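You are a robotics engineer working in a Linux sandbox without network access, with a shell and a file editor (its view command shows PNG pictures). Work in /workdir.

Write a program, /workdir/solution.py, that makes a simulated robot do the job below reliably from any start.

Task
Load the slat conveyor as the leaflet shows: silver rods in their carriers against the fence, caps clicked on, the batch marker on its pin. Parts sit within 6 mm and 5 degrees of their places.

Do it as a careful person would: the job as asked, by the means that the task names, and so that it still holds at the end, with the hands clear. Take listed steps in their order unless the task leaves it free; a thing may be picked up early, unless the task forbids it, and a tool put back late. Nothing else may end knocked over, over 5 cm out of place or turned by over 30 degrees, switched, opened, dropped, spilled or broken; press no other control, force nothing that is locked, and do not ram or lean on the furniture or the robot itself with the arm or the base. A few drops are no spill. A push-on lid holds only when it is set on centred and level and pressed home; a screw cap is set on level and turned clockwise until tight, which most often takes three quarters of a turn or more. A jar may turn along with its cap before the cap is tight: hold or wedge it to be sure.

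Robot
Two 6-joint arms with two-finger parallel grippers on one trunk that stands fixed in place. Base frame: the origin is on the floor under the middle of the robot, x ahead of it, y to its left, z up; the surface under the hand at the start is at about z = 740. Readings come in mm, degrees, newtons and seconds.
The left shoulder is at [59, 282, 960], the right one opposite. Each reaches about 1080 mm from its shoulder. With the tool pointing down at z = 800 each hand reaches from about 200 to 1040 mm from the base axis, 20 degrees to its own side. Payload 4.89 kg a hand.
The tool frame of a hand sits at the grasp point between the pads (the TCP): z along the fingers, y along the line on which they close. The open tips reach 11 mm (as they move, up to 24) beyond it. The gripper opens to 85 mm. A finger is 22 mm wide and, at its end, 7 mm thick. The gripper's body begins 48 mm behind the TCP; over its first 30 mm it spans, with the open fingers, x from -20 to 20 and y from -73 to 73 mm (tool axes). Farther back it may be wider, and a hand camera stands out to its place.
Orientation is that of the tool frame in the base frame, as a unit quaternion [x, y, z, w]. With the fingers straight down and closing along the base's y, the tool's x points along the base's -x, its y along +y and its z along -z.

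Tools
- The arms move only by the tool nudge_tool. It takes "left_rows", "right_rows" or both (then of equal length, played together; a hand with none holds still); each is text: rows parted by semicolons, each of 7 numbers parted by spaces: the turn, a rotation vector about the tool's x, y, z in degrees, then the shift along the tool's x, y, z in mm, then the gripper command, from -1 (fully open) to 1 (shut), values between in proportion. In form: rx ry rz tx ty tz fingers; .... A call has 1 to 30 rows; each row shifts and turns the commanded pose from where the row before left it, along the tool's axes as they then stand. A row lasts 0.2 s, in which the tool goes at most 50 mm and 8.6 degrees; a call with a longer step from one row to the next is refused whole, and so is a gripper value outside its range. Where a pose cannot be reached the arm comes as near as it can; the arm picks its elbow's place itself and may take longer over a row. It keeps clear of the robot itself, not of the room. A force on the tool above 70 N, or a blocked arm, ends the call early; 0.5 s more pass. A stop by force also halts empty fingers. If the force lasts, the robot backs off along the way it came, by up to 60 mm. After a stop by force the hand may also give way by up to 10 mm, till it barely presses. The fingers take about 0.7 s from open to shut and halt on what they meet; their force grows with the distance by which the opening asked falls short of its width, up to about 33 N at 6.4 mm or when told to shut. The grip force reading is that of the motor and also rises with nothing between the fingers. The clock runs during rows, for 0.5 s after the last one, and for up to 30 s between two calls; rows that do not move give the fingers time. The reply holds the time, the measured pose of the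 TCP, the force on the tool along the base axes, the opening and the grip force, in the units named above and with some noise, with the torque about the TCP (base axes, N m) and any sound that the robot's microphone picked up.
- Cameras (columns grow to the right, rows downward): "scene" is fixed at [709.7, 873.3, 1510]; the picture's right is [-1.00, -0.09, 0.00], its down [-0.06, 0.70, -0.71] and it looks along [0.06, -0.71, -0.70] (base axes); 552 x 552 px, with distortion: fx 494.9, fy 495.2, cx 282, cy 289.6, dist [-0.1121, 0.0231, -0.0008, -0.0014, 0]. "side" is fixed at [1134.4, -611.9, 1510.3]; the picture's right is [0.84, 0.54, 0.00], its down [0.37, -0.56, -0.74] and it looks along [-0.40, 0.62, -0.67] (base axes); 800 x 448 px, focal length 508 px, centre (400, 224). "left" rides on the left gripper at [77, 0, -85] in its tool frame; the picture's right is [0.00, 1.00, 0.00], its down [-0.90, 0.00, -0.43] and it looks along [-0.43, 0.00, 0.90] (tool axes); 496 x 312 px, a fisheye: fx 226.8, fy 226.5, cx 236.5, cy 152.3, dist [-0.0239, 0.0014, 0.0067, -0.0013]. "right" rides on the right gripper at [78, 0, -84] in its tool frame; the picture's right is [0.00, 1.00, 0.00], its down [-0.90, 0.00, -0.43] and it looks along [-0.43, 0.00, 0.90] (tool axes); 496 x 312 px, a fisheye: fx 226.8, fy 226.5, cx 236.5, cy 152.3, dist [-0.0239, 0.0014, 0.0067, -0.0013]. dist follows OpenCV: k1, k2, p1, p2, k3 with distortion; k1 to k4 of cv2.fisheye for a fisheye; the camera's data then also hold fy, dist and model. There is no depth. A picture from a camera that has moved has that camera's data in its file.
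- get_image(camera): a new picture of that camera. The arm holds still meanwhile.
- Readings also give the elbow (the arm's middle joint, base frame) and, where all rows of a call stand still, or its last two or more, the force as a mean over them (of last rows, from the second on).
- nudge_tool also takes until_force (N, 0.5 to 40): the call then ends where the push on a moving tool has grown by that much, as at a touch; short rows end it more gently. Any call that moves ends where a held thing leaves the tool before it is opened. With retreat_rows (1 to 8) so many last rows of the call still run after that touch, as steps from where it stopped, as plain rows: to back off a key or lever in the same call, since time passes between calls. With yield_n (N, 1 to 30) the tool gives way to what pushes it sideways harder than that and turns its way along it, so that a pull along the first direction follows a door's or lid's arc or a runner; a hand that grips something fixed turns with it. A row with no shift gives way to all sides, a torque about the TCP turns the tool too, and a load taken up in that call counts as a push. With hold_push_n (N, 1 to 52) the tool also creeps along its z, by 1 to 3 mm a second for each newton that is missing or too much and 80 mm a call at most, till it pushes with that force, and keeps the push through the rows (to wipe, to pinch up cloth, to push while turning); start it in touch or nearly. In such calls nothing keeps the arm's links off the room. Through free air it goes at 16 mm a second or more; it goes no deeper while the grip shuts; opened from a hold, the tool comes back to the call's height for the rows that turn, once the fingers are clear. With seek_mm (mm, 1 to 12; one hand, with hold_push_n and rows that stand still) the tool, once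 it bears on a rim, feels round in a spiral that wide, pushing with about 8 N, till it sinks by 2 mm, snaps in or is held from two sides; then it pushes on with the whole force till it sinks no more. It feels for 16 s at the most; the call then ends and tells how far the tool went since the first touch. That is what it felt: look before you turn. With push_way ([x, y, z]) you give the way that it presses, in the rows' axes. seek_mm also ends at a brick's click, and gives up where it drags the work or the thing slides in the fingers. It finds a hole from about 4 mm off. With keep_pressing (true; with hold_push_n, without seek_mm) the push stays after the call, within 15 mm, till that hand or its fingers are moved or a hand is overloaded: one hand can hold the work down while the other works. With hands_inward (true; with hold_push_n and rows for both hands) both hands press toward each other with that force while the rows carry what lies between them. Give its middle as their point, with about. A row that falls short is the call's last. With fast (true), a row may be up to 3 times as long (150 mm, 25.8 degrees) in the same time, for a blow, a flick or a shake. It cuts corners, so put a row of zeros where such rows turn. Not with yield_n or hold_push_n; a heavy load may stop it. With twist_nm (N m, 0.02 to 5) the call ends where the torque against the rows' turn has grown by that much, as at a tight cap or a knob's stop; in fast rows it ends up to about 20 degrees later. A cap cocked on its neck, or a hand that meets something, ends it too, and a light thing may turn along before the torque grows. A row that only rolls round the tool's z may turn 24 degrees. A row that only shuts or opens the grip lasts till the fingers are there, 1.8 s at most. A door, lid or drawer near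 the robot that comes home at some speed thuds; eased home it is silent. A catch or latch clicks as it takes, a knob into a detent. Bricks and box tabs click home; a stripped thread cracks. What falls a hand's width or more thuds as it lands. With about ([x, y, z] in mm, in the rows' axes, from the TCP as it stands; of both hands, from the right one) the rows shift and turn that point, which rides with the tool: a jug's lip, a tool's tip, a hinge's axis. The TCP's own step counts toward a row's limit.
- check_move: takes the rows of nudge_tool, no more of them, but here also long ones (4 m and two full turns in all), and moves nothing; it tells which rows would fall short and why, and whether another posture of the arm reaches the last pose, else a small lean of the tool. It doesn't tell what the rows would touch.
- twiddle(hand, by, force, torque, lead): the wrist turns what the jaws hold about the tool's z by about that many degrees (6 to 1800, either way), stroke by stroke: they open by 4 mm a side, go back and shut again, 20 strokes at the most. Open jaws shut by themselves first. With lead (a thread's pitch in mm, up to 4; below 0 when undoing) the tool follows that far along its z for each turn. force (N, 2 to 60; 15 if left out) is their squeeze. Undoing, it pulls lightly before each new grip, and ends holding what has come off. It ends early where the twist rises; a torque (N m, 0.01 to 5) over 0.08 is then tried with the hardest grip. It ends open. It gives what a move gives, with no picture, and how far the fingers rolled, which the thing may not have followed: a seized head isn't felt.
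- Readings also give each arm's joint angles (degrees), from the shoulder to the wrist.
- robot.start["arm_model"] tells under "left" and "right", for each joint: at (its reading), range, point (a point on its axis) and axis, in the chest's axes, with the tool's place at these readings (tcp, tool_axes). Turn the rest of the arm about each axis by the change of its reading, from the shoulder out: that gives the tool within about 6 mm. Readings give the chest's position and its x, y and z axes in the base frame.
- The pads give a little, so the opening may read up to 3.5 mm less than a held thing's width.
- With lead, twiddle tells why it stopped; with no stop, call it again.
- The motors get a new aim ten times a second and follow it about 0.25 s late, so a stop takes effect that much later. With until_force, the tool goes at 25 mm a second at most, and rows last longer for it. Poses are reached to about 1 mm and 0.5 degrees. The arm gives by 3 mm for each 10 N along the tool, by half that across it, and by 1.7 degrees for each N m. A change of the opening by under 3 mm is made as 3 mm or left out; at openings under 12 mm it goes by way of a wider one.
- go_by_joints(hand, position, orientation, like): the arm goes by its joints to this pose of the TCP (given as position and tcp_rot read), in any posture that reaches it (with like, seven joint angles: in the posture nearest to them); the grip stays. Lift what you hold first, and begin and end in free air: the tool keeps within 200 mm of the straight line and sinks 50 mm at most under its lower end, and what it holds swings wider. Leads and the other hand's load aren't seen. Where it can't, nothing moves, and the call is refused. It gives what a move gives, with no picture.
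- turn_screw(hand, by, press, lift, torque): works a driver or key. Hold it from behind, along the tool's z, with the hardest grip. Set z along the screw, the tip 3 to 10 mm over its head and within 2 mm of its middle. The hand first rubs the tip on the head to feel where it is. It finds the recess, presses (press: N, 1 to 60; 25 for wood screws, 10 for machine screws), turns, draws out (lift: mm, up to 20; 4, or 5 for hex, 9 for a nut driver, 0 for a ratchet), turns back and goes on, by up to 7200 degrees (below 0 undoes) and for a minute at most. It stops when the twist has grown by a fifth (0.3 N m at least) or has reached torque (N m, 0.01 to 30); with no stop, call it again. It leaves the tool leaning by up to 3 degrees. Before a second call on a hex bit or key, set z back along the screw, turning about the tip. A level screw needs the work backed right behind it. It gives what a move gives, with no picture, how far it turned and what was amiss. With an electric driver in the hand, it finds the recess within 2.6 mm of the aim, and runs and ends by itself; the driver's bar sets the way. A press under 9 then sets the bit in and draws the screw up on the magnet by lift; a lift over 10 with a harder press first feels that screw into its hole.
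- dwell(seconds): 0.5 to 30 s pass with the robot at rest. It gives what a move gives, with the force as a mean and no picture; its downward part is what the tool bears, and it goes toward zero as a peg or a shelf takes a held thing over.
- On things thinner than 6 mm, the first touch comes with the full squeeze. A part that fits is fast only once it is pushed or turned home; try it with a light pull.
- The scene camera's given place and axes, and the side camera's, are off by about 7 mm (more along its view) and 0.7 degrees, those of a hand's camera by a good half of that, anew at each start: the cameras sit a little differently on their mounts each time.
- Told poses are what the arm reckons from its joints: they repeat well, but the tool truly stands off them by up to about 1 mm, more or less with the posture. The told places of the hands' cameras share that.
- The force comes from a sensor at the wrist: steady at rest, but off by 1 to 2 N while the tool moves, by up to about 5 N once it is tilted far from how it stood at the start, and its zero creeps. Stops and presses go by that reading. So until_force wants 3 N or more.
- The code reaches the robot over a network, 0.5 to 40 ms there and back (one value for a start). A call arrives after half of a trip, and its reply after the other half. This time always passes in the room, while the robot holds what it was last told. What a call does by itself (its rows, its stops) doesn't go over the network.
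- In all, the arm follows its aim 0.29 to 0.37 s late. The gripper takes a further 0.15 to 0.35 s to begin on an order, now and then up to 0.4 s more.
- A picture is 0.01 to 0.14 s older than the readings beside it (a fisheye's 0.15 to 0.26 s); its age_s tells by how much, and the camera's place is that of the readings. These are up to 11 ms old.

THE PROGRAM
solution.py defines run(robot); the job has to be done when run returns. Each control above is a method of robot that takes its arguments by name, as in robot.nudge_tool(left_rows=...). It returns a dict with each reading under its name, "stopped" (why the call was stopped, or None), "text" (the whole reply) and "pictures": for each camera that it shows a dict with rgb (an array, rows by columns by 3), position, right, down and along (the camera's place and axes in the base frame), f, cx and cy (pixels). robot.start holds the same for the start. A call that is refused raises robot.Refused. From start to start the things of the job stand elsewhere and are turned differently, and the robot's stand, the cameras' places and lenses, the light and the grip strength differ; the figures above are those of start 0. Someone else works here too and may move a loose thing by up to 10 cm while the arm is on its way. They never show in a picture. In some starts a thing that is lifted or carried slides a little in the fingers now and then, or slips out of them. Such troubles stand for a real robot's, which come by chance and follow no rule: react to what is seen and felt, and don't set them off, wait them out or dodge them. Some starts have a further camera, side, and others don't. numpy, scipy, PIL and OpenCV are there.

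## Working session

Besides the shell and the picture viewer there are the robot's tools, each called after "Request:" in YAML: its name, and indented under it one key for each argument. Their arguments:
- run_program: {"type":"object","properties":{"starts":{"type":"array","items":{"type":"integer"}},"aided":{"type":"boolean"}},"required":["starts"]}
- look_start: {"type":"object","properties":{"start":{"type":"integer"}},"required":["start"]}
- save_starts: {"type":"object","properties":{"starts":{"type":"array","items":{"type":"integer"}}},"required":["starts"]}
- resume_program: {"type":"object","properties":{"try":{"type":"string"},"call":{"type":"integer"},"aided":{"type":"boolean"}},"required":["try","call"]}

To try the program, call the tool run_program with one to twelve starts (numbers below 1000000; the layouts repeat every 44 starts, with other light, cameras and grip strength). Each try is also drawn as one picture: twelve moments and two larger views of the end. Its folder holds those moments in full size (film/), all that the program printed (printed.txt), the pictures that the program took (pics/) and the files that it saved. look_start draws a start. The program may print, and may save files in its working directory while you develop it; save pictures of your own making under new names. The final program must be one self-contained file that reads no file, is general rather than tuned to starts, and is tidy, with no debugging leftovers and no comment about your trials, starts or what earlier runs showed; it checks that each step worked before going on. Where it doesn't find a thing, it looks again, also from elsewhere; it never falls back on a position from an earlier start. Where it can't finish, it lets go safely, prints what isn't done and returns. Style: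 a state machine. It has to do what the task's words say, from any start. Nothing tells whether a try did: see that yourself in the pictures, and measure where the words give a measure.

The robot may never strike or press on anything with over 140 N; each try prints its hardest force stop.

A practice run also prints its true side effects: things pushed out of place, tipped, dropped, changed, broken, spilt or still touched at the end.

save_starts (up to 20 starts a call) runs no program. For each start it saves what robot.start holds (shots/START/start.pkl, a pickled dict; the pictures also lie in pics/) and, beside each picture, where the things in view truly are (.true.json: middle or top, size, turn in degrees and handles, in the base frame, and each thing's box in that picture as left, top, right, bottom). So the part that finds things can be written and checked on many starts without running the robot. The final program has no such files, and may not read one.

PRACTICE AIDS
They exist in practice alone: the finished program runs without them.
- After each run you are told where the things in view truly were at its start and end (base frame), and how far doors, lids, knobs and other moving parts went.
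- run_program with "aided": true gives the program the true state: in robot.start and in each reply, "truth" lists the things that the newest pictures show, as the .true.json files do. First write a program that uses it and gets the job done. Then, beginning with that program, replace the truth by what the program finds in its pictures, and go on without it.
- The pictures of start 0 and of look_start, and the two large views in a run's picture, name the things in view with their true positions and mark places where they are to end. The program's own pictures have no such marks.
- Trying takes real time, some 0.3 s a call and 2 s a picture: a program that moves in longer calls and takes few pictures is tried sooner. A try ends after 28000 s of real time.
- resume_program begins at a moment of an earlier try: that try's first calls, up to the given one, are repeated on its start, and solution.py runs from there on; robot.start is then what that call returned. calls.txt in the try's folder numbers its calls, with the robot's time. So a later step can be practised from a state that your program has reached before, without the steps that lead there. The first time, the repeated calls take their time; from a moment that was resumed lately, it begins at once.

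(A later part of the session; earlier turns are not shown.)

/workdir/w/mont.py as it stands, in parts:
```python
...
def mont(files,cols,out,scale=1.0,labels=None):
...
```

```bash
cd /workdir && cat w/t4.py w/t5.py w/mont.py; cat w/ex5.py
```

```text
from geo import *
from mont import *
import sys
np.set_printoptions(precision=2,suppress=True,linewidth=200)
S=pickle.load(open('../runs/004_start0/shots.pkl','rb'))
S=[s for s in S if 'early' not in s[0] and 'leaf' not in s[0]]
C={n:Cam(r['pictures'][c]) for n,c,r in S};H={n:c for n,c,r in S}
masks={h:cv2.erode(((np.percentile([c.rgb.max(2) for n,c in C.items() if H[n]==h],80,axis=0)>100)).astype(np.uint8),np.ones((9,9))) for h in ('left','right')}
G=dict(h=76,pitch=29,gy=0,cf=-44,cr=34,ct=8,cw=24,wy=232,wz=40,wr=36,wo=-60,wi=-52,fx=54,fb=90,ft=123,fth=5,fy0=-222,fy1=185,lx=-58,ly=100,lz0=30,lz1=56,nb=91,cl=1.5,up=5,wb=59,wbi=52,x=909,y=51,yaw=0)
DIA=[25,20,32,20,25,32,20]
def seg(a,b,step=6):
    a,b=np.array(a,float),np.array(b,float);n=max(2,int(np.linalg.norm(b-a)/step));t=(np.arange(n)+.5)/n
    return a+t[:,None]*(b-a),n
def edges(g,eye,N):
    # returns P, tangent, inward, kind
    out=[]
    def add(a,b,inw,kind,n):
        a,b=np.array(a,float),np.array(b,float);t=(np.arange(n)+.5)/n
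        out.append((a+t[:,None]*(b-a),np.tile((b-a)/np.linalg.norm(b-a),(n,1)),np.tile(inw,(n,1)),np.full(n,kind)))
    for k in range(1,16):
        y=g['gy']+(k-8)*g['pitch'];add([-30,y,g['h']],[30,y,g['h']],[0,1,0],0,6)
    for k in range(7):
        y=g['gy']+(5-2*k)*g['pitch']
        for x in (g['cf'],g['cr']):
            add([x,y-20,g['h']],[x,y+20,g['h']],[-1,0,-1],1,6)
            add([x+g['ct'],y-20,g['h']],[x+g['ct'],y+20,g['h']],[1,0,-1],1,6)
            for sg in(-1,1):
                add([x,y+sg*g['cw'],g['h']+3],[x,y+sg*g['cw'],g['h']+26],[0,sg,0],1,3)
            a=np.radians(np.linspace(-70,70,9));r=DIA[k]/2+g['cl']
            for xx in (x,x+g['ct']):
                out.append((np.c_[np.full(9,xx),y+r*np.sin(a),g['nb']+r-r*np.cos(a)],np.c_[0*a,np.cos(a),np.sin(a)],np.c_[0*a,-np.sin(a),np.cos(a)],np.full(9,5)))
    a=np.radians(np.arange(0,360,10.));n=len(a)
    for sy in(-1,1):
        for x in (g['wo'],g['wi'],g['wb'],g['wbi']):
            out.append((np.c_[np.full(n,x),sy*g['wy']+g['wr']*np.sin(a),g['wz']+g['wr']*np.cos(a)],np.c_[0*a,np.cos(a),-np.sin(a)],-np.c_[0*a,np.sin(a),np.cos(a)],np.full(n,2)))
    add([g['fx'],g['fy0'],g['fb']],[g['fx'],g['fy1'],g['fb']],[0,0,1],3,50)
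    add([g['fx']+g['fth'],g['fy0'],g['ft']],[g['fx']+g['fth'],g['fy1'],g['ft']],[-1,0,-1],3,40)
    add([g['fx'],g['fy0'],g['ft']],[g['fx'],g['fy1'],g['ft']],[1,0,-1],3,40)
    add([g['fx'],g['fy0'],g['fb']],[g['fx'],g['fy0'],g['ft']],[0,1,0],3,6)
    add([g['fx'],g['fy1'],g['fb']],[g['fx'],g['fy1'],g['ft']],[0,-1,0],3,6)
    for z,s in((g['lz0'],1),(g['lz1'],-1)): add([g['lx'],-g['ly'],z],[g['lx'],g['ly'],z],[0,0,s],4,20)
    for s in(-1,1): add([g['lx'],s*g['ly'],g['lz0']],[g['lx'],s*g['ly'],g['lz1']],[0,-s,0],4,4)
    return [np.concatenate(x).astype(float) for x in zip(*out)]
def inside(g,Q):
    x,y,z=Q[...,0],Q[...,1],Q[...,2]
    yy=np.maximum(np.abs(y)-g['wy'],0)
    m=(np.abs(x)<51)&(np.hypot(yy,z-g['wz'])<g['h']-g['wz'])
    m|=(np.abs(x)<-g['lx'])&(np.abs(y)<g['wy'])&(z>14)&(z<66)
    m|=(((x>g['wo'])&(x<g['wi']))|((x>g['wbi'])&(x<g['wb'])))&(np.hypot(np.abs(y)-g['wy'],z-g['wz'])<g['wr'])
    m|=(x>g['fx'])&(x<g['fx']+g['fth'])&(y>g['fy0'])&(y<g['fy1'])&(z>g['fb'])&(z<g['ft'])
    k=np.clip(np.round((145-y)/58),0,6).astype(int);r=np.array(DIA)[k]/2+g['cl'];dy=y-(145-58*k)
    m|=(((x>g['cf'])&(x<g['cf']+g['ct']))|((x>g['cr'])&(x<g['cr']+g['ct'])))&(np.abs(dy)<g['cw'])&(z>70)&(z<g['nb']+r+g['up']-g['cl'])&(np.hypot(dy,np.minimum(z-g['nb']-r,0))>r)
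    return m
def label(g,Q):
    # id of first surface along ray handled by marching
    pass
def world(g,P): return P@Rz(g['yaw']).T+[g['x'],g['y'],740]
def feats(rgb):
    f=rgb.astype(np.float32);r,gg,b=f[...,0],f[...,1],f[...,2];l=f.mean(2)
    return [l,l,r-gg,np.minimum(r,gg)-b,l,l]
FE={n:feats(c.rgb) for n,c in C.items()}
def visible(g,eye):
    P,T,I,K=edges(g,eye,0)
    d=eye-P;d/=np.linalg.norm(d,axis=1)[:,None]
    N=np.cross(T,d);N/=np.linalg.norm(N,axis=1)[:,None];N*=np.sign((N*I).sum(1))[:,None]
    t=np.arange(1,200,1.5)[None,:,None]
    def hit(Q,t): return inside(g,Q[:,None]+t*d[:,None]).any(1)
    free=(K==1)|(K==5)|(K==0)|(K==4)
    side=np.where(free[:,None],N,-N)
    ok=np.ones(len(P),bool)
    # surface marks: both sides unhidden
    for s in (-2.5,2.5): ok&=~hit(P+s*N+d*6,t)
    ok&=~hit(P+d*2.5,t)
    # silhouettes: the open side must pass the part
    sil=(K==2)|(K==3)|(K==5)
    near=np.arange(-10,10,.5)[None,:,None]
    ok&=~(sil&hit(P+.35*side,near)&(K!=2))
    rad=(K==2);facing=(-I*d).sum(1)>0
    nearface=(np.abs(P[:,0]-g['wo'])<.1)|(np.abs(P[:,0]-g['wbi'])<.1)
    if eye[0]>0: nearface=~nearface
    ok&=~rad|(nearface^facing)
    ok&=~(rad&(np.abs(P[:,1])<g['wy']+5)&(P[:,2]<68)&(np.abs(P[:,0]-g['wo'])>.1))
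    ok&=~((K==4)&(d[:,0]>-.3))
    ok&=~((K==1)&(I[:,2]<0)&(d[:,0]*I[:,0]<.1))
    ok&=~((K==1)&(I[:,2]==0)&((d[:,1]*I[:,1]>0)|(d[:,0]>-.3)))
    return ok,N
def measure(c,fe,mask,g,w):
    eye=(c.p-[g['x'],g['y'],740])@Rz(g['yaw'])
    P,T,I,K=edges(g,eye,0);ok,N=visible(g,eye)
    u=c.proj(world(g,P));t=c.proj(world(g,P+T))-u;n=np.c_[-t[:,1],t[:,0]];n/=np.linalg.norm(n,axis=1)[:,None]
    n*=np.sign(((c.proj(world(g,P+N))-u)*n).sum(1))[:,None]
    ok&=(u[:,0]>4)&(u[:,0]<491)&(u[:,1]>4)&(u[:,1]<307)
    idx=np.where(ok)[0];idx=idx[mask[u[idx,1].astype(int),u[idx,0].astype(int)]>0]
    s=np.arange(-w-3,w+3.01,.25)
    res=[]
    for k in range(6):
        ii=idx[K[idx]==k]
        if not len(ii):continue
        pts=(u[ii,None]+s[None,:,None]*n[ii,None]).astype(np.float32)
        pr=cv2.remap(fe[k],pts[...,0],pts[...,1],cv2.INTER_CUBIC)
        from scipy.ndimage import gaussian_filter1d as gf
        sc=gf(pr,3,axis=1,order=2,truncate=6)*16 if k==0 else gf(pr,3,axis=1,order=1)*4
        sc=sc[:,12:-12];j=sc.argmax(1);good=(j>0)&(j<sc.shape[1]-1)&(sc.max(1)>8)
        j=np.clip(j,1,sc.shape[1]-2);a,b,cc=[sc[np.arange(len(ii)),j+o] for o in(-1,0,1)]
        off=s[12:-12][j]+.25*.5*(a-cc)/np.minimum(a-2*b+cc,-1e-6)
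        res.append((ii[good],(u[ii]+off[:,None]*n[ii])[good],n[ii][good]))
    return [np.concatenate(x) for x in zip(*res)]
keys=list(G);d=np.load('d0.npy');names=list(C)
x=np.r_[[G[k] for k in keys],d,np.zeros(6*len(names))];nk=len(keys);x0=x.copy()
def unpack(x):
    g=dict(zip(keys,x[:nk]))
    return g,{n:C[n].moved((x[nk:nk+6] if H[n]=='left' else x[nk+6:nk+12])+x[nk+12+6*i:nk+18+6*i]) for i,n in enumerate(names)}
for w in (5,4,2.5,1.5,1.5):
    g,D=unpack(x)
    M={n:measure(D[n],FE[n],masks[H[n]],g,w) for n in names}
    def res(x):
        g,D=unpack(x);P=world(g,edges(g,None,0)[0])
        r=np.concatenate([((D[n].proj(P[M[n][0]])-M[n][1])*M[n][2]).sum(1) for n in names])
        r=np.sign(r)*np.sqrt(np.log1p((r/(w/4))**2))*(w/4)/.5
        return np.r_[r,(x[:nk]-x0[:nk])/8,x[nk:nk+12]/np.array([4,4,4,.5,.5,.5]*2),x[nk+12:]/np.tile([.25,.25,.25,.03,.03,.03],len(names)),(g['wb']+g['wo'])*3,(g['wbi']+g['wi'])*3,(g['wz']-g['h']+36)*0]
    r=least_squares(res,x,max_nfev=8);x=r.x
    print(w,len(r.fun),np.median(np.abs(r.fun))*.5)
g,D=unpack(x)
print({k:round(float(v),2) for k,v in g.items()});print(x[nk:nk+12]);print(x[nk+12:].reshape(-1,6).std(0))
pickle.dump((g,x[nk:nk+12]),open('fit0.pkl','wb'))
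ims=[]
for n in ['c1','f0','r2','Rc0','m0','Rr0']:
    im=cv2.resize(C[n].rgb[:,:,::-1],None,fx=2,fy=2,interpolation=cv2.INTER_CUBIC)
    u=D[n].proj(world(g,edges(g,None,0)[0][M[n][0]]));e=((u-M[n][1])*M[n][2]).sum(1)
    for p,ee in zip(u,e): cv2.circle(im,tuple(np.round(p*2+.5).astype(int)),1,(0,255,0) if abs(ee)<.6 else (255,0,255),-1)
    ims.append(im)
mont(ims,2,'m1.png')
from geo import *
from mont import *
import time
np.set_printoptions(precision=1,suppress=True,linewidth=200)
def masks(rgb):
    hsv=cv2.cvtColor(rgb,cv2.COLOR_RGB2HSV).astype(int);h,s,v=hsv[...,0],hsv[...,1],hsv[...,2]
    return ((h>=4)&(h<=16)&(s>150)&(v>90)),((h>=21)&(h<=34)&(s>120)&(v>90))
a=np.radians(np.arange(-90,91,45))
W=np.array([[sx*58,sy*232+30*np.sin(t),40+33*np.cos(t)] for sx in(-1,1) for sy in(-1,1) for t in a])
Fe=np.array([[60,y,112] for y in np.linspace(-220,195,12)])
def find(cams):
    M=[[cv2.GaussianBlur(m.astype(np.float32),(0,0),2.5) for m in masks(c.rgb)] for c in cams]
    def score(G):
        tot=np.zeros(len(G));c_,s_=np.cos(np.radians(G[:,2:3])),np.sin(np.radians(G[:,2:3]))
        for P,k in((W,0),(Fe,1)):
            Q=np.stack([G[:,:1]+c_*P[:,0]-s_*P[:,1],G[:,1:2]+s_*P[:,0]+c_*P[:,1],np.broadcast_to(740+P[:,2],(len(G),len(P)))],-1)
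            for c,m in zip(cams,M):
                uv=c.proj(Q).astype(np.float32)
                tot+=cv2.remap(m[k],uv[...,0],uv[...,1],cv2.INTER_LINEAR).mean(1)
        return tot
    G=np.stack(np.meshgrid(np.arange(700,1200,15.),np.arange(-250,300,20.),np.arange(-30,31,3.)),-1).reshape(-1,3)
    b=G[score(G).argmax()]
    G=b+np.stack(np.meshgrid(np.arange(-12,13,2.),np.arange(-20,21,2.),np.arange(-3,3.1,.5)),-1).reshape(-1,3)
    s=score(G);return G[s.argmax()],s.max()
ims=[];out=[];leaf=[]
for i in range(20):
    d=pickle.load(open(f'../shots/{i}/start.pkl','rb'));t=time.time()
    C={k:Cam(p) for k,p in d['pictures'].items()}
    g,s=find([C['scene'],C['left'],C['right']]);g2,s2=find([C['scene']])
    T=json.load(open(f'../shots/{i}/pics/000_scene.true.json'))['things']
    caps=np.array([x['centre'] for x in T if 'cap' in x['name']]);rods=np.array([x['centre'] for x in T if 'silver' in x['name']]);mk=np.array([x['centre'] for x in T if 'marker' in x['name']])
    L=lambda P:(P-[g[0],g[1],740])@Rz(g[2])
    print(i,g,round(s,2),g2-g,'caps',L(caps).min(0)[:2],L(caps).max(0)[:2],'rods',L(rods).min(0)[:2],L(rods).max(0)[:2],'mk',L(mk)[0,:2])
    out.append(g)
    c=C['side'];R=Rz(g[2]);o=np.array([g[0],g[1],740])
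    c=C['scene'];u=c.proj(o+R@[190,30,110]).astype(int)
    im=np.pad(c.rgb,((100,100),(100,100),(0,0)))[u[1]+30:u[1]+190,u[0]+20:u[0]+180,::-1]
    leaf.append(im.copy())
np.save('conv.npy',out)
mont(leaf,5,'m1.png',2.45,list(range(20)))
import sys,cv2,numpy as np,os
def mont(files,cols,out,scale=1.0,labels=None):
    ims=[cv2.imread(f) if isinstance(f,str) else f for f in files]
    ims=[cv2.resize(i,None,fx=scale,fy=scale,interpolation=cv2.INTER_CUBIC if scale>1 else cv2.INTER_AREA) for i in ims]
    h=max(i.shape[0] for i in ims);w=max(i.shape[1] for i in ims)
    rows=(len(ims)+cols-1)//cols
    M=np.zeros((rows*h,cols*w,3),np.uint8)
    for k,i in enumerate(ims):
        r,c=divmod(k,cols);M[r*h:r*h+i.shape[0],c*w:c*w+i.shape[1]]=i
        if labels: cv2.putText(M,str(labels[k]),(c*w+4,r*h+16),0,0.55,(0,255,255),2)
    cv2.imwrite(out,M)
def run(robot):
    b=Bot2(robot)
    b.go('left',[650,100,950],DOWN,wait=2)
    Rv=Rx(64.5)@Rz(90)@DOWN
    b.go('right',[650,-250,1050],Rz(90)@DOWN)
    b.go('right',[650,-130,990],Rv,wait=2)
    b.shot('right','side85');b.grip('left',30);b.shot('right','side30')
    b.go('left',[650,100,950],Rz(90)@DOWN,wait=2)
    for w in(0,22,34,45,60,85):
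        b.grip('left',w);b.call('left',[[0]*6+[b.g['left']]]*2);b.shot('right','front%d'%w);b.shot('left','own%d'%w)
    b.go('right',[600,-350,1050],Rz(90)@DOWN)
    b.go('left',[700,200,900],Ry(-68)@DOWN,wait=2);b.shot('scene','s');b.shot('side','s')
    b.save()
```

View /workdir/start0/pics/000_scene.png

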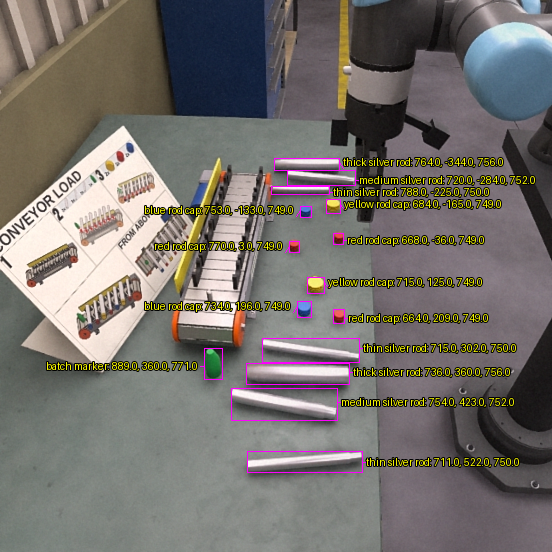

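```bash
cd /workdir/w && cat ex2.py ex3.py ex4.py && python -c "
import pickle
from geo import *
from mont import *
S=pickle.load(open('../runs/004_start0/shots.pkl','rb'))
print([s[0] for s in S])
S=[s for s in S if 'early' not in s[0]]
mont([s[2]['pictures'][s[1]]['rgb'][:,:,::-1].copy() for s in S[:16]],4,'m1.png',1,[s[0] for s in S[:16]])
mont([s[2]['pictures'][s[1]]['rgb'][:,:,::-1].copy() for s in S[16:32]],4,'m2.png',1,[s[0] for s in S[16:32]])
print(pickle.load(open('fit0.pkl','rb')))
print(S[0][2]['truth'][:3])
"; cat ../shots/0/pics/000_scene.true.json | head -c 1500
```

```text
def run(robot):
    b=Bot(robot)
    def view(h,name,p,R,twice=False):
        r=b.go(h,p,R)
        if twice: b.shot(h,name+'_early')
        r=b.call(h,[[0]*6+[b.g[h]]]*3)
        p2,R2=b.pose(h)
        print('   settled',np.round(p2-p,1),np.round(Rot.from_matrix(R2@R.T).as_rotvec(degrees=True),2))
        b.shot(h,name)
    h='left'
    b.go('right',[500,-450,1100],DOWN)
    L=[
      ('top0',[800,200,1100],DOWN),
      ('top1',[800,50,1000],DOWN),
      ('leaf0',[1000,130,940],Ry(-50)@DOWN),
      ('leaf1',[1060,150,940],Ry(-40)@DOWN),
      ('leaf2',[1030,80,930],Ry(-30)@DOWN),
      ('leaf3',[1030,180,900],Ry(-30)@DOWN),
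      ('c0',[850,200,900],DOWN),
      ('c1',[850,100,900],DOWN),
      ('c2',[850,0,900],DOWN),
      ('r0',[820,100,930],Rz(60)@DOWN),
      ('r1',[850,250,930],Rz(-90)@DOWN),
      ('r2',[880,200,900],Rz(-150)@DOWN),
      ('r3',[800,330,900],Rz(-60)@DOWN),
      ('r4',[800,250,900],Rx(-25)@DOWN),
      ('f0',[780,200,870],Ry(-50)@DOWN),
      ('f1',[780,100,870],Ry(-50)@DOWN),
      ('f2',[780,0,870],Ry(-50)@DOWN),
      ('f3',[740,100,868],Ry(-75)@DOWN),
      ('m0',[900,250,880],Ry(-20)@DOWN),
      ('p4',[700,400,1000],DOWN),
      ]
    for i,(n,p,R) in enumerate(L): view(h,n,p,R,i in(1,6,7))
    h='right'
    L=[
      ('Rtop0',[800,-200,1100],DOWN),
      ('Rtop1',[800,-50,1000],DOWN),
      ('Rleaf2',[1030,-20,930],Ry(-35)@DOWN),
      ('Rc0',[850,-150,900],DOWN),
      ('Rc1',[850,-50,900],DOWN),
      ('Rr0',[820,-100,930],Rz(-60)@DOWN),
      ('Rr1',[850,-200,930],Rz(90)@DOWN),
      ('Rr3',[800,-250,900],Rz(60)@DOWN),
      ('Rr4',[800,-200,900],Rx(25)@DOWN),
      ('Rf0',[780,-150,870],Ry(-50)@DOWN),
      ('Rf1',[780,-50,870],Ry(-50)@DOWN),
      ('Rp',[750,-280,900],DOWN),
      ('Rp2',[750,-280,900],Rz(90)@DOWN),
      ]
    for i,(n,p,R) in enumerate(L): view(h,n,p,R)
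    print(robot.check_move(right_rows='0 0 0 -500 0 0 -1'))
    print(robot.check_move(right_rows='0 0 170 0 0 0 -1'))
    print(robot.check_move(right_rows='0 0 -170 0 0 0 -1'))
    b.save()
def run(robot):
    b=Bot2(robot);h='left'
    O=np.array([908.7,50.7,740])
    b.go('right',[500,-450,1100],DOWN)
    b.go(h,[690,50,800],DOWN,wait=2)
    for d in ([0,0,0],[0,0,0],[.5,0,0],[.5,0,0],[0,.5,0],[0,.5,0],[0,0,.5],[0,0,-.5],[0,0,-.5]):
        b.go(h,b.cmd[h][0]+d,wait=1)
    for w in (85,45,28):
        b.grip(h,w)
        b.go(h,[690,50,772],DOWN)
        r=b.go(h,[690,50,742],DOWN,step=3,until_force=4)
        print('touch',w,r[h+'_position'])
        b.go(h,[690,50,790],DOWN)
    print(r['text'])
    # rod
    c=np.array([715,302,750.]);ax=Rz(-5)@[1,0,0]
    R=Rz(-5)@Ry(-15)@DOWN
    g=c+ax*14
    tcp=g-R[:,2]*(24-5)
    b.go(h,tcp+[0,0,90],R);b.grip(h,42)
    b.go(h,tcp,R,step=20,wait=2);b.shot(h,'rod_pre')
    b.grip(h,0)
    b.go(h,tcp+[0,0,130],R,wait=2);b.shot(h,'rod_up')
    R=Ry(-15)@DOWN
    g=O+[-18-4,87,91.5+10];tcp=g-R[:,2]*19
    b.go(h,tcp+[0,0,35],R,wait=2);b.shot(h,'rod_over')
    b.go(h,tcp+[0,0,8],R,step=15)
    b.go(h,tcp+[0,0,-4],R,step=2,until_force=4)
    print('z',b.pose(h)[0]-tcp)
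    b.go(h,b.cmd[h][0]+[0,0,1],R,wait=2)
    b.go(h,b.cmd[h][0]+[10,0,0],R,step=2,until_force=4)
    print('x',b.pose(h)[0]-tcp)
    b.go(h,b.cmd[h][0],R,wait=2)
    b.grip(h,36)
    b.go(h,tcp+[0,0,70],R,wait=2);r=b.shot(h,'rod_left');print(tr(r,'thin',g))
    # cap
    c=np.array([664,209,749.]);R=Ry(22)@DOWN
    tip=c+[0,0,-9+6];tcp=tip-R[:,2]*24+[-2,0,0]
    b.go(h,tcp+[0,0,110],R);b.grip(h,45)
    b.go(h,tcp+[0,0,40],R,wait=2);b.shot(h,'cap_over')
    b.go(h,tcp,R,step=15,wait=2);b.shot(h,'cap_pre')
    b.grip(h,0)
    p,Rm=b.pose(h);off=Rm.T@(c-p);print('off',off)
    b.go(h,tcp+[0,0,100],R,wait=2);b.shot(h,'cap_up')
    R=Ry(-90)@R
    mouth=O+[-122,87,101.5]
    def at(dx): return mouth+[dx-9,0,0]-R@off
    b.go(h,at(-40),R,wait=2);r=b.shot(h,'cap_far');b.shot('scene','s');print(tr(r,'red',mouth))
    b.go(h,at(-5),R,step=10,wait=2);r=b.shot(h,'cap_near');print(tr(r,'red',mouth))
    for dx in range(0,26,2):
        r=b.go(h,at(dx),R,wait=2)
        if dx%6==0: r2=b.shot(h,'cap_%d'%dx);print(tr(r2,'red',mouth),tr(r2,'thin',mouth))
        if r[h+'_force'][0]<-35: break
    b.go(h,b.cmd[h][0]-[5,0,0],R)
    b.grip(h,40)
    b.go(h,at(-40),R,wait=2);r=b.shot(h,'cap_done');print(tr(r,'red',mouth),tr(r,'thin',mouth))
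    b.go(h,[750,200,950],DOWN)
    # marker
    c=np.array([889,360,771.]);R=Ry(-20)@DOWN
    tip=c+[0,0,-8];tcp=tip-R[:,2]*23
    b.go(h,tcp+[0,0,100],R);b.grip(h,55)
    b.go(h,tcp,R,step=20,wait=2);b.shot(h,'mk_pre')
    b.grip(h,0)
    p,Rm=b.pose(h);off=Rm.T@(c-p)
    b.go(h,tcp+[0,0,130],R,wait=2)
    tcp=O+[0,203,75.3+31]-R@off
    b.go(h,tcp+[0,0,35],R,wait=2);b.shot(h,'mk_over')
    b.go(h,tcp+[0,0,-4],R,step=2,until_force=6)
    print('z',b.pose(h)[0]-tcp)
    r=b.shot(h,'mk_down');print(tr(r,'marker',tcp))
    b.grip(h,55)
    b.go(h,tcp+[0,0,80],R,wait=2);r=b.shot(h,'mk_done');print(tr(r,'marker',tcp))
    b.save()
def fine(b,h,p,R,n=3):
    for i in range(n):
        p1,R1=b.pose(h);pc,Rc=b.cmd[h]
        if np.linalg.norm(p-p1)<.5: break
        b.go(h,pc+(p-p1)*.8,Rc,wait=1)
def run(robot):
    b=Bot2(robot);h='left';b.g[h]=1
    b.cmd[h]=(np.array([719.4,136.1,848.4]),Ry(-68)@DOWN)
    O=np.array([908.7,50.7,740])
    R=Ry(-68)@DOWN;off=np.array([-0.42,0,19.58])
    mouth=O+[-122,87,101.5+1]
    def at(dx): return mouth+[dx-9,0,0]-R@off
    b.go(h,at(-4),R,step=10,wait=2);fine(b,h,at(-4),R)
    r=b.shot(h,'cap_near');print(tr(r,'red',mouth))
    p0=b.cmd[h][0]
    for dx in range(2,34,2):
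        r=b.go(h,p0+[dx,0,0],R,wait=2)
        if dx%8==0: r2=b.shot(h,'cap_%d'%dx);print(tr(r2,'red',mouth),tr(r2,'thin',mouth))
        if r[h+'_force'][0]<-26: break
    p=b.pose(h)[0]
    b.go(h,[p[0],*b.cmd[h][0][1:]],R)
    b.grip(h,40)
    b.go(h,at(-25),R,wait=2);r=b.shot(h,'cap_done');print(tr(r,'red',mouth),tr(r,'thin',mouth))
    b.grip(h,0)
    tcp=mouth+[-14,0,0]-R@np.array([0,0,24.6])+[0,0,-6]
    b.go(h,tcp-[8,0,0],R,wait=2)
    for dx in range(0,34,3):
        r=b.go(h,tcp+[dx,0,0],R,wait=2)
        if r[h+'_force'][0]<-42: break
    r=b.shot(h,'pressed');print(tr(r,'red',mouth),tr(r,'thin',mouth))
    b.go(h,tcp-[30,0,0],R,wait=2)
    b.grip(h,85)
    b.go(h,[790,137,900],DOWN,wait=2);r=b.shot(h,'above');print(tr(r,'red',mouth),tr(r,'thin',mouth))
    b.go(h,[800,137,885],Ry(20)@DOWN,wait=2);r=b.shot(h,'above')
    b.save()
['top0', 'top1_early', 'top1', 'leaf0', 'leaf1', 'leaf2', 'leaf3', 'c0_early', 'c0', 'c1_early', 'c1', 'c2', 'r0', 'r1', 'r2', 'r3', 'r4', 'f0', 'f1', 'f2', 'f3', 'm0', 'p4', 'Rtop0', 'Rtop1', 'Rleaf2', 'Rc0', 'Rc1', 'Rr0', 'Rr1', 'Rr3', 'Rr4', 'Rf0', 'Rf1', 'Rp', 'Rp2']
({'h': np.float64(75.23829235782503), 'pitch': np.float64(29.04044883091865), 'gy': np.float64(-0.1406570380554933), 'cf': np.float64(-45.78219591698178), 'cr': np.float64(32.48023780609209), 'ct': np.float64(7.340691426441255), 'cw': np.float64(23.86579660768239), 'wy': np.float64(232.33587135512076), 'wz': np.float64(40.664672354349236), 'wr': np.float64(36.400569720858), 'wo': np.float64(-61.293824681817256), 'wi': np.float64(-52.879775823777), 'fx': np.float64(58.266206154042806), 'fb': np.float64(88.70000036235557), 'ft': np.float64(124.95331168668638), 'fth': np.float64(5.079749480411105), 'fy0': np.float64(-224.93479197505135), 'fy1': np.float64(199.6324397286593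), 'lx': np.float64(-61.65019827103921), 'ly': np.float64(100.25109540535742), 'lz0': np.float64(31.31122172882745), 'lz1': np.float64(57.627224043131214), 'nb': np.float64(91.3197969011575), 'cl': np.float64(1.0398490942525578), 'up': np.float64(5.0), 'wb': np.float64(61.28609666335489), 'wbi': np.float64(52.890708213084345), 'x': np.float64(908.6827972651288), 'y': np.float64(50.684232675669385), 'yaw': np.float64(-0.03499078896335381)}, array([-2.23776479,  2.64768371, -1.33914561,  0.07491643,  0.02963572,
        0.10598333, -0.0721743 ,  6.85832709,  1.34604496, -0.10804887,
        0.12154008,  0.15455961]))
{"time_s": 0.0, "things": [{"name": "medium silver rod", "centre": [720.0, -284.0, 752.0], "size": [25.0, 25.0, 180.0], "yaw": -95.0, "tilt": 90, "foot_top_z": [740.0, 765.0], "box": [287, 170, 355, 185]}, {"name": "thin silver rod", "centre": [711.0, 522.0, 750.0], "size": [20.0, 20.0, 180.0], "yaw": -80.0, "tilt": 90, "foot_top_z": [740.0, 760.0], "box": [247, 451, 362, 472]}, {"name": "thick silver rod", "centre": [736.0, 360.0, 756.0], "size": [32.0, 32.0, 180.0], "yaw": 94.0, "tilt": 90, "foot_top_z": [740.0, 772.0], "box": [246, 363, 349, 384]}, {"name": "thin silver rod", "centre": [788.0, -225.0, 750.0], "size": [20.0, 20.0, 180.0], "yaw": 95.0, "tilt": 90, "foot_top_z": [740.0, 760.0], "box": [271, 186, 329, 194]}, {"name": "medium silver rod", "centre": [754.0, 423.0, 752.0], "size": [25.0, 25.0, 180.0], "yaw": -97.0, "tilt": 90, "foot_top_z": [740.0, 765.0], "box": [231, 388, 337, 420]}, {"name": "thick silver rod", "centre": [764.0, -344.0, 756.0], "size": [32.0, 32.0, 180.0], "yaw": 95.0, "tilt": 90, "foot_top_z": [740.0, 772.0], "box": [274, 158, 339, 170]}, {"name": "thin silver rod", "centre": [715.0, 302.0, 750.0], "size": [20.0, 20.0, 180.0],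 "yaw": -95.0, "tilt": 90, "foot_top_z": [740.0, 760.0], "box": [262, 338, 359, 362]}, {"name": "batch marker", "centre": [889.0, 360.0, 771.0], "size": [28.0, 28.0, 62.0], "yaw": -72.0, "tilt": 0, "foot_top_z": [740.0, 802.0], "box": [204, 348, 222, 379]}, {"name": "blue rod cap", "centre": [734.0, 196.0, 749.0], "size"Traceback (most recent call last):
  File "<string>", line 11, in <module>
    print(S[0][2]['truth'][:3])
          ~~~~~~~^^^^^^^^^
KeyError: 'truth'
```

View /workdir/w/m1.png

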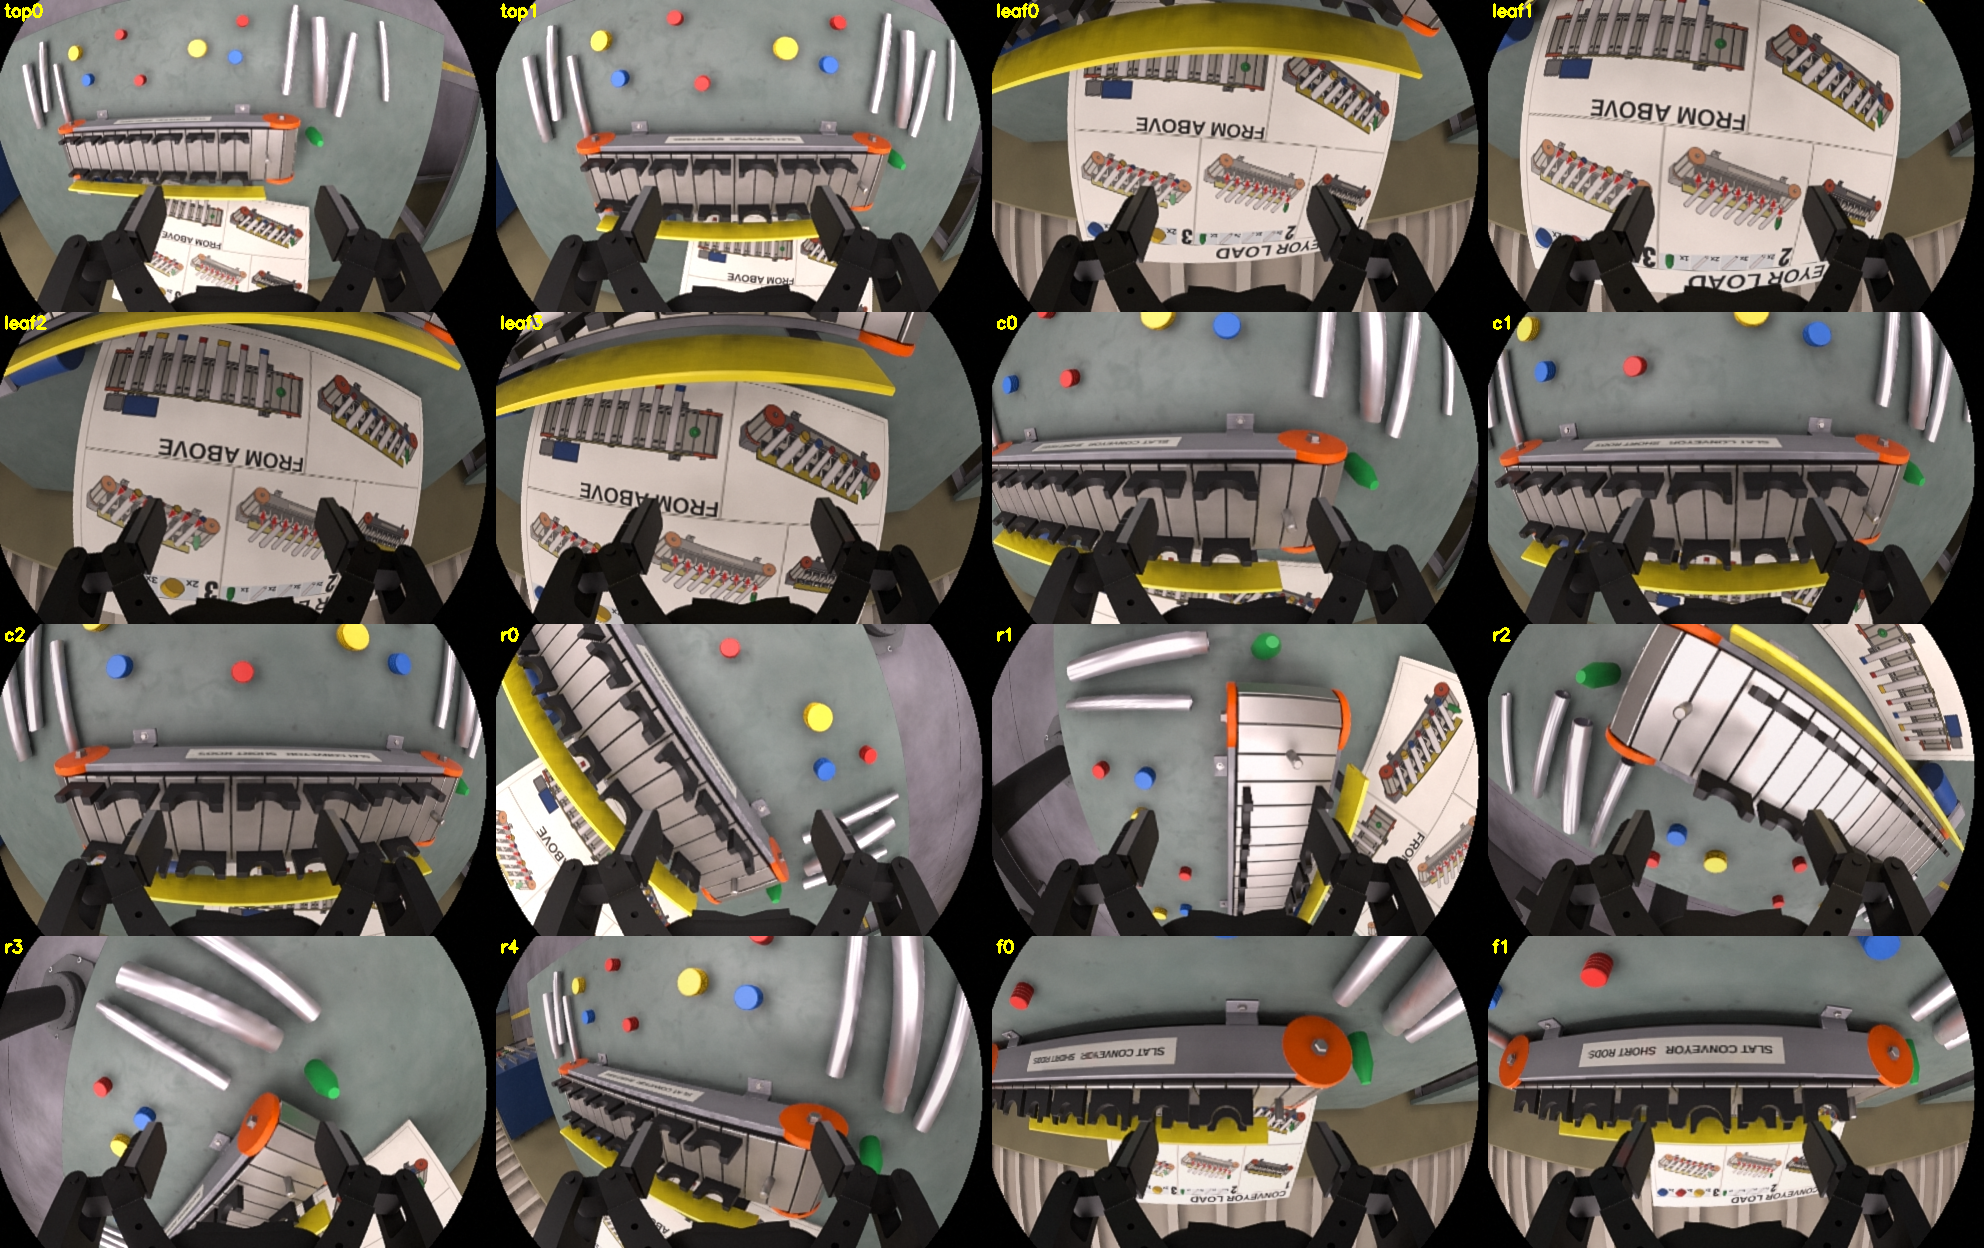

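```bash
cd /workdir/w && python -c "
from mont import *
mont(['../shots/%d/pics/000_scene.png'%i for i in range(20)],5,'m1.png',.72,list(range(20)))
mont(['../shots/%d/pics/000_left.png'%i for i in range(20)],4,'m2.png',.9,list(range(20)))
"; python -c "
import pickle
d=pickle.load(open('/workdir/shots/1/start.pkl','rb'))
print(d.keys()); print(d['arm_model']); print({k:{a:b for a,b in v.items() if a!='rgb'} for k,v in d['pictures'].items()})
for i in range(20):
    d=pickle.load(open('/workdir/shots/%d/start.pkl'%i,'rb')); print(i,d['left_position'],d['right_position'],d['chest position'],list(d['pictures']),d['left_joint angles'])
"
```

```text
dict_keys(['stopped', 'text', 'time', 'left_position', 'left_tcp_rot', 'left_force', 'left_ft_torque', 'left_width', 'left_gripper_force', 'left_joint angles', 'left_elbow', 'right_position', 'right_tcp_rot', 'right_force', 'right_ft_torque', 'right_width', 'right_gripper_force', 'right_joint angles', 'right_elbow', 'chest position', 'chest axes', 'pictures', 'arm_model'])
{'left': {'at': [20.17, 11.03, 0.0, 79.2, 90.23, 90.0, 20.17], 'range': [[-170.0, 170.0], [-95.0, 112.0], [0.0, 0.0], [2.0, 164.0], [-66.0, 273.0], [-170.0, 170.0], [-175.0, 175.0]], 'point': [[60.0, 420.0, 0.0], [12.4, 290.5, 0.0], [12.4, 290.5, 0.0], [133.9, 385.4, 417.1], [501.9, 250.2, 415.6], [458.1, 131.0, 415.6], [551.9, 96.5, 315.6]], 'axis': [[0.0, 0.0, -1.0], [0.3449, 0.9387, 0.0], [0.0, 0.0, 0.0], [0.3449, 0.9387, 0.0], [-0.3449, -0.9387, 0.0], [0.9387, -0.3449, 0.0], [0.0, 0.0, 1.0]], 'slides': [False, False, False, False, False, False, False], 'tcp': [551.9, 96.5, 173.5], 'tool_axes': [[-1.0, 0.0, 0.0], [0.0, 1.0, 0.0], [0.0, 0.0, -1.0]]}, 'right': {'at': [-7.0, 5.48, 0.0, 92.47, 97.87, 89.98, -7.05], 'range': [[-170.0, 170.0], [-95.0, 112.0], [0.0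, 0.0], [2.0, 164.0], [-66.0, 273.0], [-170.0, 170.0], [-175.0, 175.0]], 'point': [[60.0, -420.0, 0.0], [76.8, -283.0, 0.0], [76.8, -283.0, 0.0], [101.1, -418.0, 423.1], [486.5, -465.3, 368.9], [501.9, -339.3, 368.9], [601.1, -351.4, 268.7]], 'axis': [[0.0, 0.0, 1.0], [0.1219, 0.9925, 0.0], [0.0, 0.0, 0.0], [0.1219, 0.9925, 0.0], [-0.1219, -0.9925, 0.0], [-0.9925, 0.1219, 0.0013], [-0.0012, 0.0006, -1.0]], 'slides': [False, False, False, False, False, False, False], 'tcp': [600.9, -351.3, 126.7], 'tool_axes': [[-1.0, -0.0008, 0.0012], [-0.0008, 1.0, 0.0006], [-0.0012, 0.0006, -1.0]]}}
{'scene': {'position': array([ 559.1,  791.5, 1427.8]), 'right': array([-0.9453, -0.3261,  0.    ]), 'down': array([-0.1968,  0.5705, -0.7974]), 'along': array([ 0.26  , -0.7538, -0.6035]), 'f': 471.1, 'cx': 282.0, 'cy': 289.6, 'fy': 471.3, 'dist': array([-0.1121,  0.0231, -0.0008, -0.0014,  0.    ]), 'model': 'radial', 'age_s': 0.024}, 'right': {'position': array([ 524.8, -351.4, 1171.8]), 'right': array([-1.2e-03,  1.0e+00, -3.0e-04]), 'down': array([0.9036, 0.0013, 0.4283]), 'along': array([ 4.283e-01,  3.000e-04, -9.036e-01]), 'f': 226.8, 'cx': 236.5, 'cy': 152.3, 'fy': 226.5, 'dist': array([-0.0239,  0.0014,  0.0067, -0.0013]), 'model': 'fisheye', 'age_s': 0.22}, 'left': {'position': array([ 474.5,   95.5, 1217.4]), 'right': array([-5.0e-04,  1.0e+00, -1.1e-03]), 'down': array([9.031e-01, 9.000e-04, 4.294e-01]), 'along': array([ 4.294e-01, -8.000e-04, -9.031e-01]), 'f': 226.8, 'cx': 236.5, 'cy': 152.3, 'fy': 226.5, 'dist': array([-0.0239,  0.0014,  0.0067, -0.0013]), 'model': 'fisheye', 'age_s': 0.219}, 'side': {'position': array([ 649.8, -910. , 1427.7]), 'right': array([ 0.9917, -0.1286,  0.    ]), 'down': array([-0.0793, -0.6117, -0.7871]), 'along': array([ 0.1012,  0.7806, -0.6168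]), 'f': 471.4, 'cx': 400.0, 'cy': 224.0, 'age_s': 0.03}}
0 [652.3, 282.6, 1089.7] [613.3, -371.1, 1070.1] [0.0, -0.1, 960.1] ['scene', 'right', 'left', 'side'] [0.3, 14.0, 0.0, 82.0, 96.1, 90.0, 0.4]
1 [551.9, 96.5, 1133.6] [600.9, -351.4, 1086.9] [-0.0, 0.1, 959.8] ['scene', 'right', 'left', 'side'] [20.2, 11.0, 0.0, 79.2, 90.2, 90.0, 20.2]
2 [603.0, 213.2, 1128.1] [601.7, -326.6, 1137.8] [-0.1, -0.2, 960.0] ['scene', 'right', 'left', 'side'] [7.5, 10.0, 0.0, 81.3, 91.2, 90.0, 7.6]
3 [590.8, 113.1, 1103.7] [557.2, -337.2, 1088.9] [0.0, -0.0, 960.1] ['scene', 'right', 'left', 'side'] [17.4, 14.6, 0.0, 79.1, 93.7, 90.0, 17.4]
4 [522.7, 329.6, 1070.0] [546.5, -124.0, 1116.8] [0.0, 0.1, 960.1] ['scene', 'right', 'left', 'side'] [-5.5, -4.5, 0.0, 105.1, 100.6, 90.0, -5.5]
5 [523.3, 201.5, 1055.1] [521.8, -205.0, 1110.9] [0.1, -0.2, 959.9] ['scene', 'right', 'left', 'side'] [10.1, 1.7, 0.0, 101.2, 102.9, 90.0, 10.0]
6 [532.9, 174.0, 1125.9] [540.2, -365.8, 1041.4] [0.0, 0.1, 960.0] ['scene', 'right', 'left', 'side'] [12.9, 3.3, 0.0, 89.1, 92.3, 90.0, 12.9]
7 [527.4, 188.8, 1112.2] [509.6, -233.9, 1089.7] [0.0, -0.1, 960.0] ['scene', 'right', 'left', 'side'] [11.4, 1.8, 0.0, 92.6, 94.4, 89.9, 11.5]
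8 [588.7, 175.6, 1063.9] [530.2, -353.9, 1053.3] [0.1, 0.1, 960.0] ['scene', 'right', 'left', 'side'] [11.5, 11.0, 0.0, 89.4, 100.5, 90.0, 11.5]
9 [540.7, 148.9, 1084.7] [614.8, -272.8, 1138.1] [-0.2, 0.0, 959.9] ['scene', 'right', 'left', 'side'] [15.4, 6.4, 0.0, 91.8, 98.2, 90.0, 15.5]
10 [588.4, 108.6, 1089.0] [564.7, -384.4, 1068.9] [-0.0, -0.1, 960.2] ['scene', 'right', 'left', 'side'] [17.9, 14.8, 0.0, 81.1, 95.9, 90.0, 17.9]
11 [669.4, 260.7, 1056.3] [495.6, -260.5, 1135.5] [-0.0, 0.1, 960.1] ['scene', 'right', 'left', 'side'] [2.4, 17.7, 0.0, 82.0, 99.7, 90.0, 2.4]
12 [636.1, 253.2, 1076.5] [570.6, -223.2, 1107.1] [-0.0, 0.1, 960.1] ['scene', 'right', 'left', 'side'] [3.2, 13.1, 0.0, 85.0, 98.1, 90.0, 3.2]
13 [538.5, 156.0, 1119.4] [527.0, -353.7, 1142.1] [0.1, -0.0, 960.0] ['scene', 'right', 'left', 'side'] [14.7, 5.2, 0.0, 88.0, 93.2, 89.9, 14.7]
14 [534.6, 168.5, 1058.3] [526.6, -277.9, 1061.6] [0.0, 0.0, 959.9] ['scene', 'right', 'left', 'side'] [13.5, 5.0, 0.0, 97.2, 102.2, 90.1, 13.4]
15 [628.3, 184.9, 1072.8] [577.4, -409.5, 1068.7] [-0.0, -0.0, 959.9] ['scene', 'right', 'left', 'side'] [9.9, 15.3, 0.0, 82.9, 98.2, 90.0, 9.9]
16 [646.7, 230.9, 1090.0] [695.5, -341.6, 1039.0] [-0.1, 0.1, 960.0] ['scene', 'right', 'left', 'side'] [5.3, 15.2, 0.0, 80.3, 95.5, 90.0, 5.4]
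17 [546.3, 124.7, 1111.0] [517.3, -215.7, 1067.1] [-0.0, -0.0, 960.1] ['scene', 'right', 'left', 'side'] [17.6, 8.4, 0.0, 85.6, 94.0, 90.0, 17.6]
18 [635.0, 216.7, 1074.0] [625.1, -282.9, 1096.0] [-0.1, 0.1, 959.8] ['scene', 'right', 'left', 'side'] [6.8, 14.5, 0.0, 83.6, 98.1, 90.0, 6.9]
19 [609.3, 146.3, 1067.3] [607.6, -392.2, 1070.2] [0.1, -0.1, 960.1] ['scene', 'right', 'left', 'side'] [13.9, 15.2, 0.0, 83.7, 98.9, 90.0, 13.9]
```

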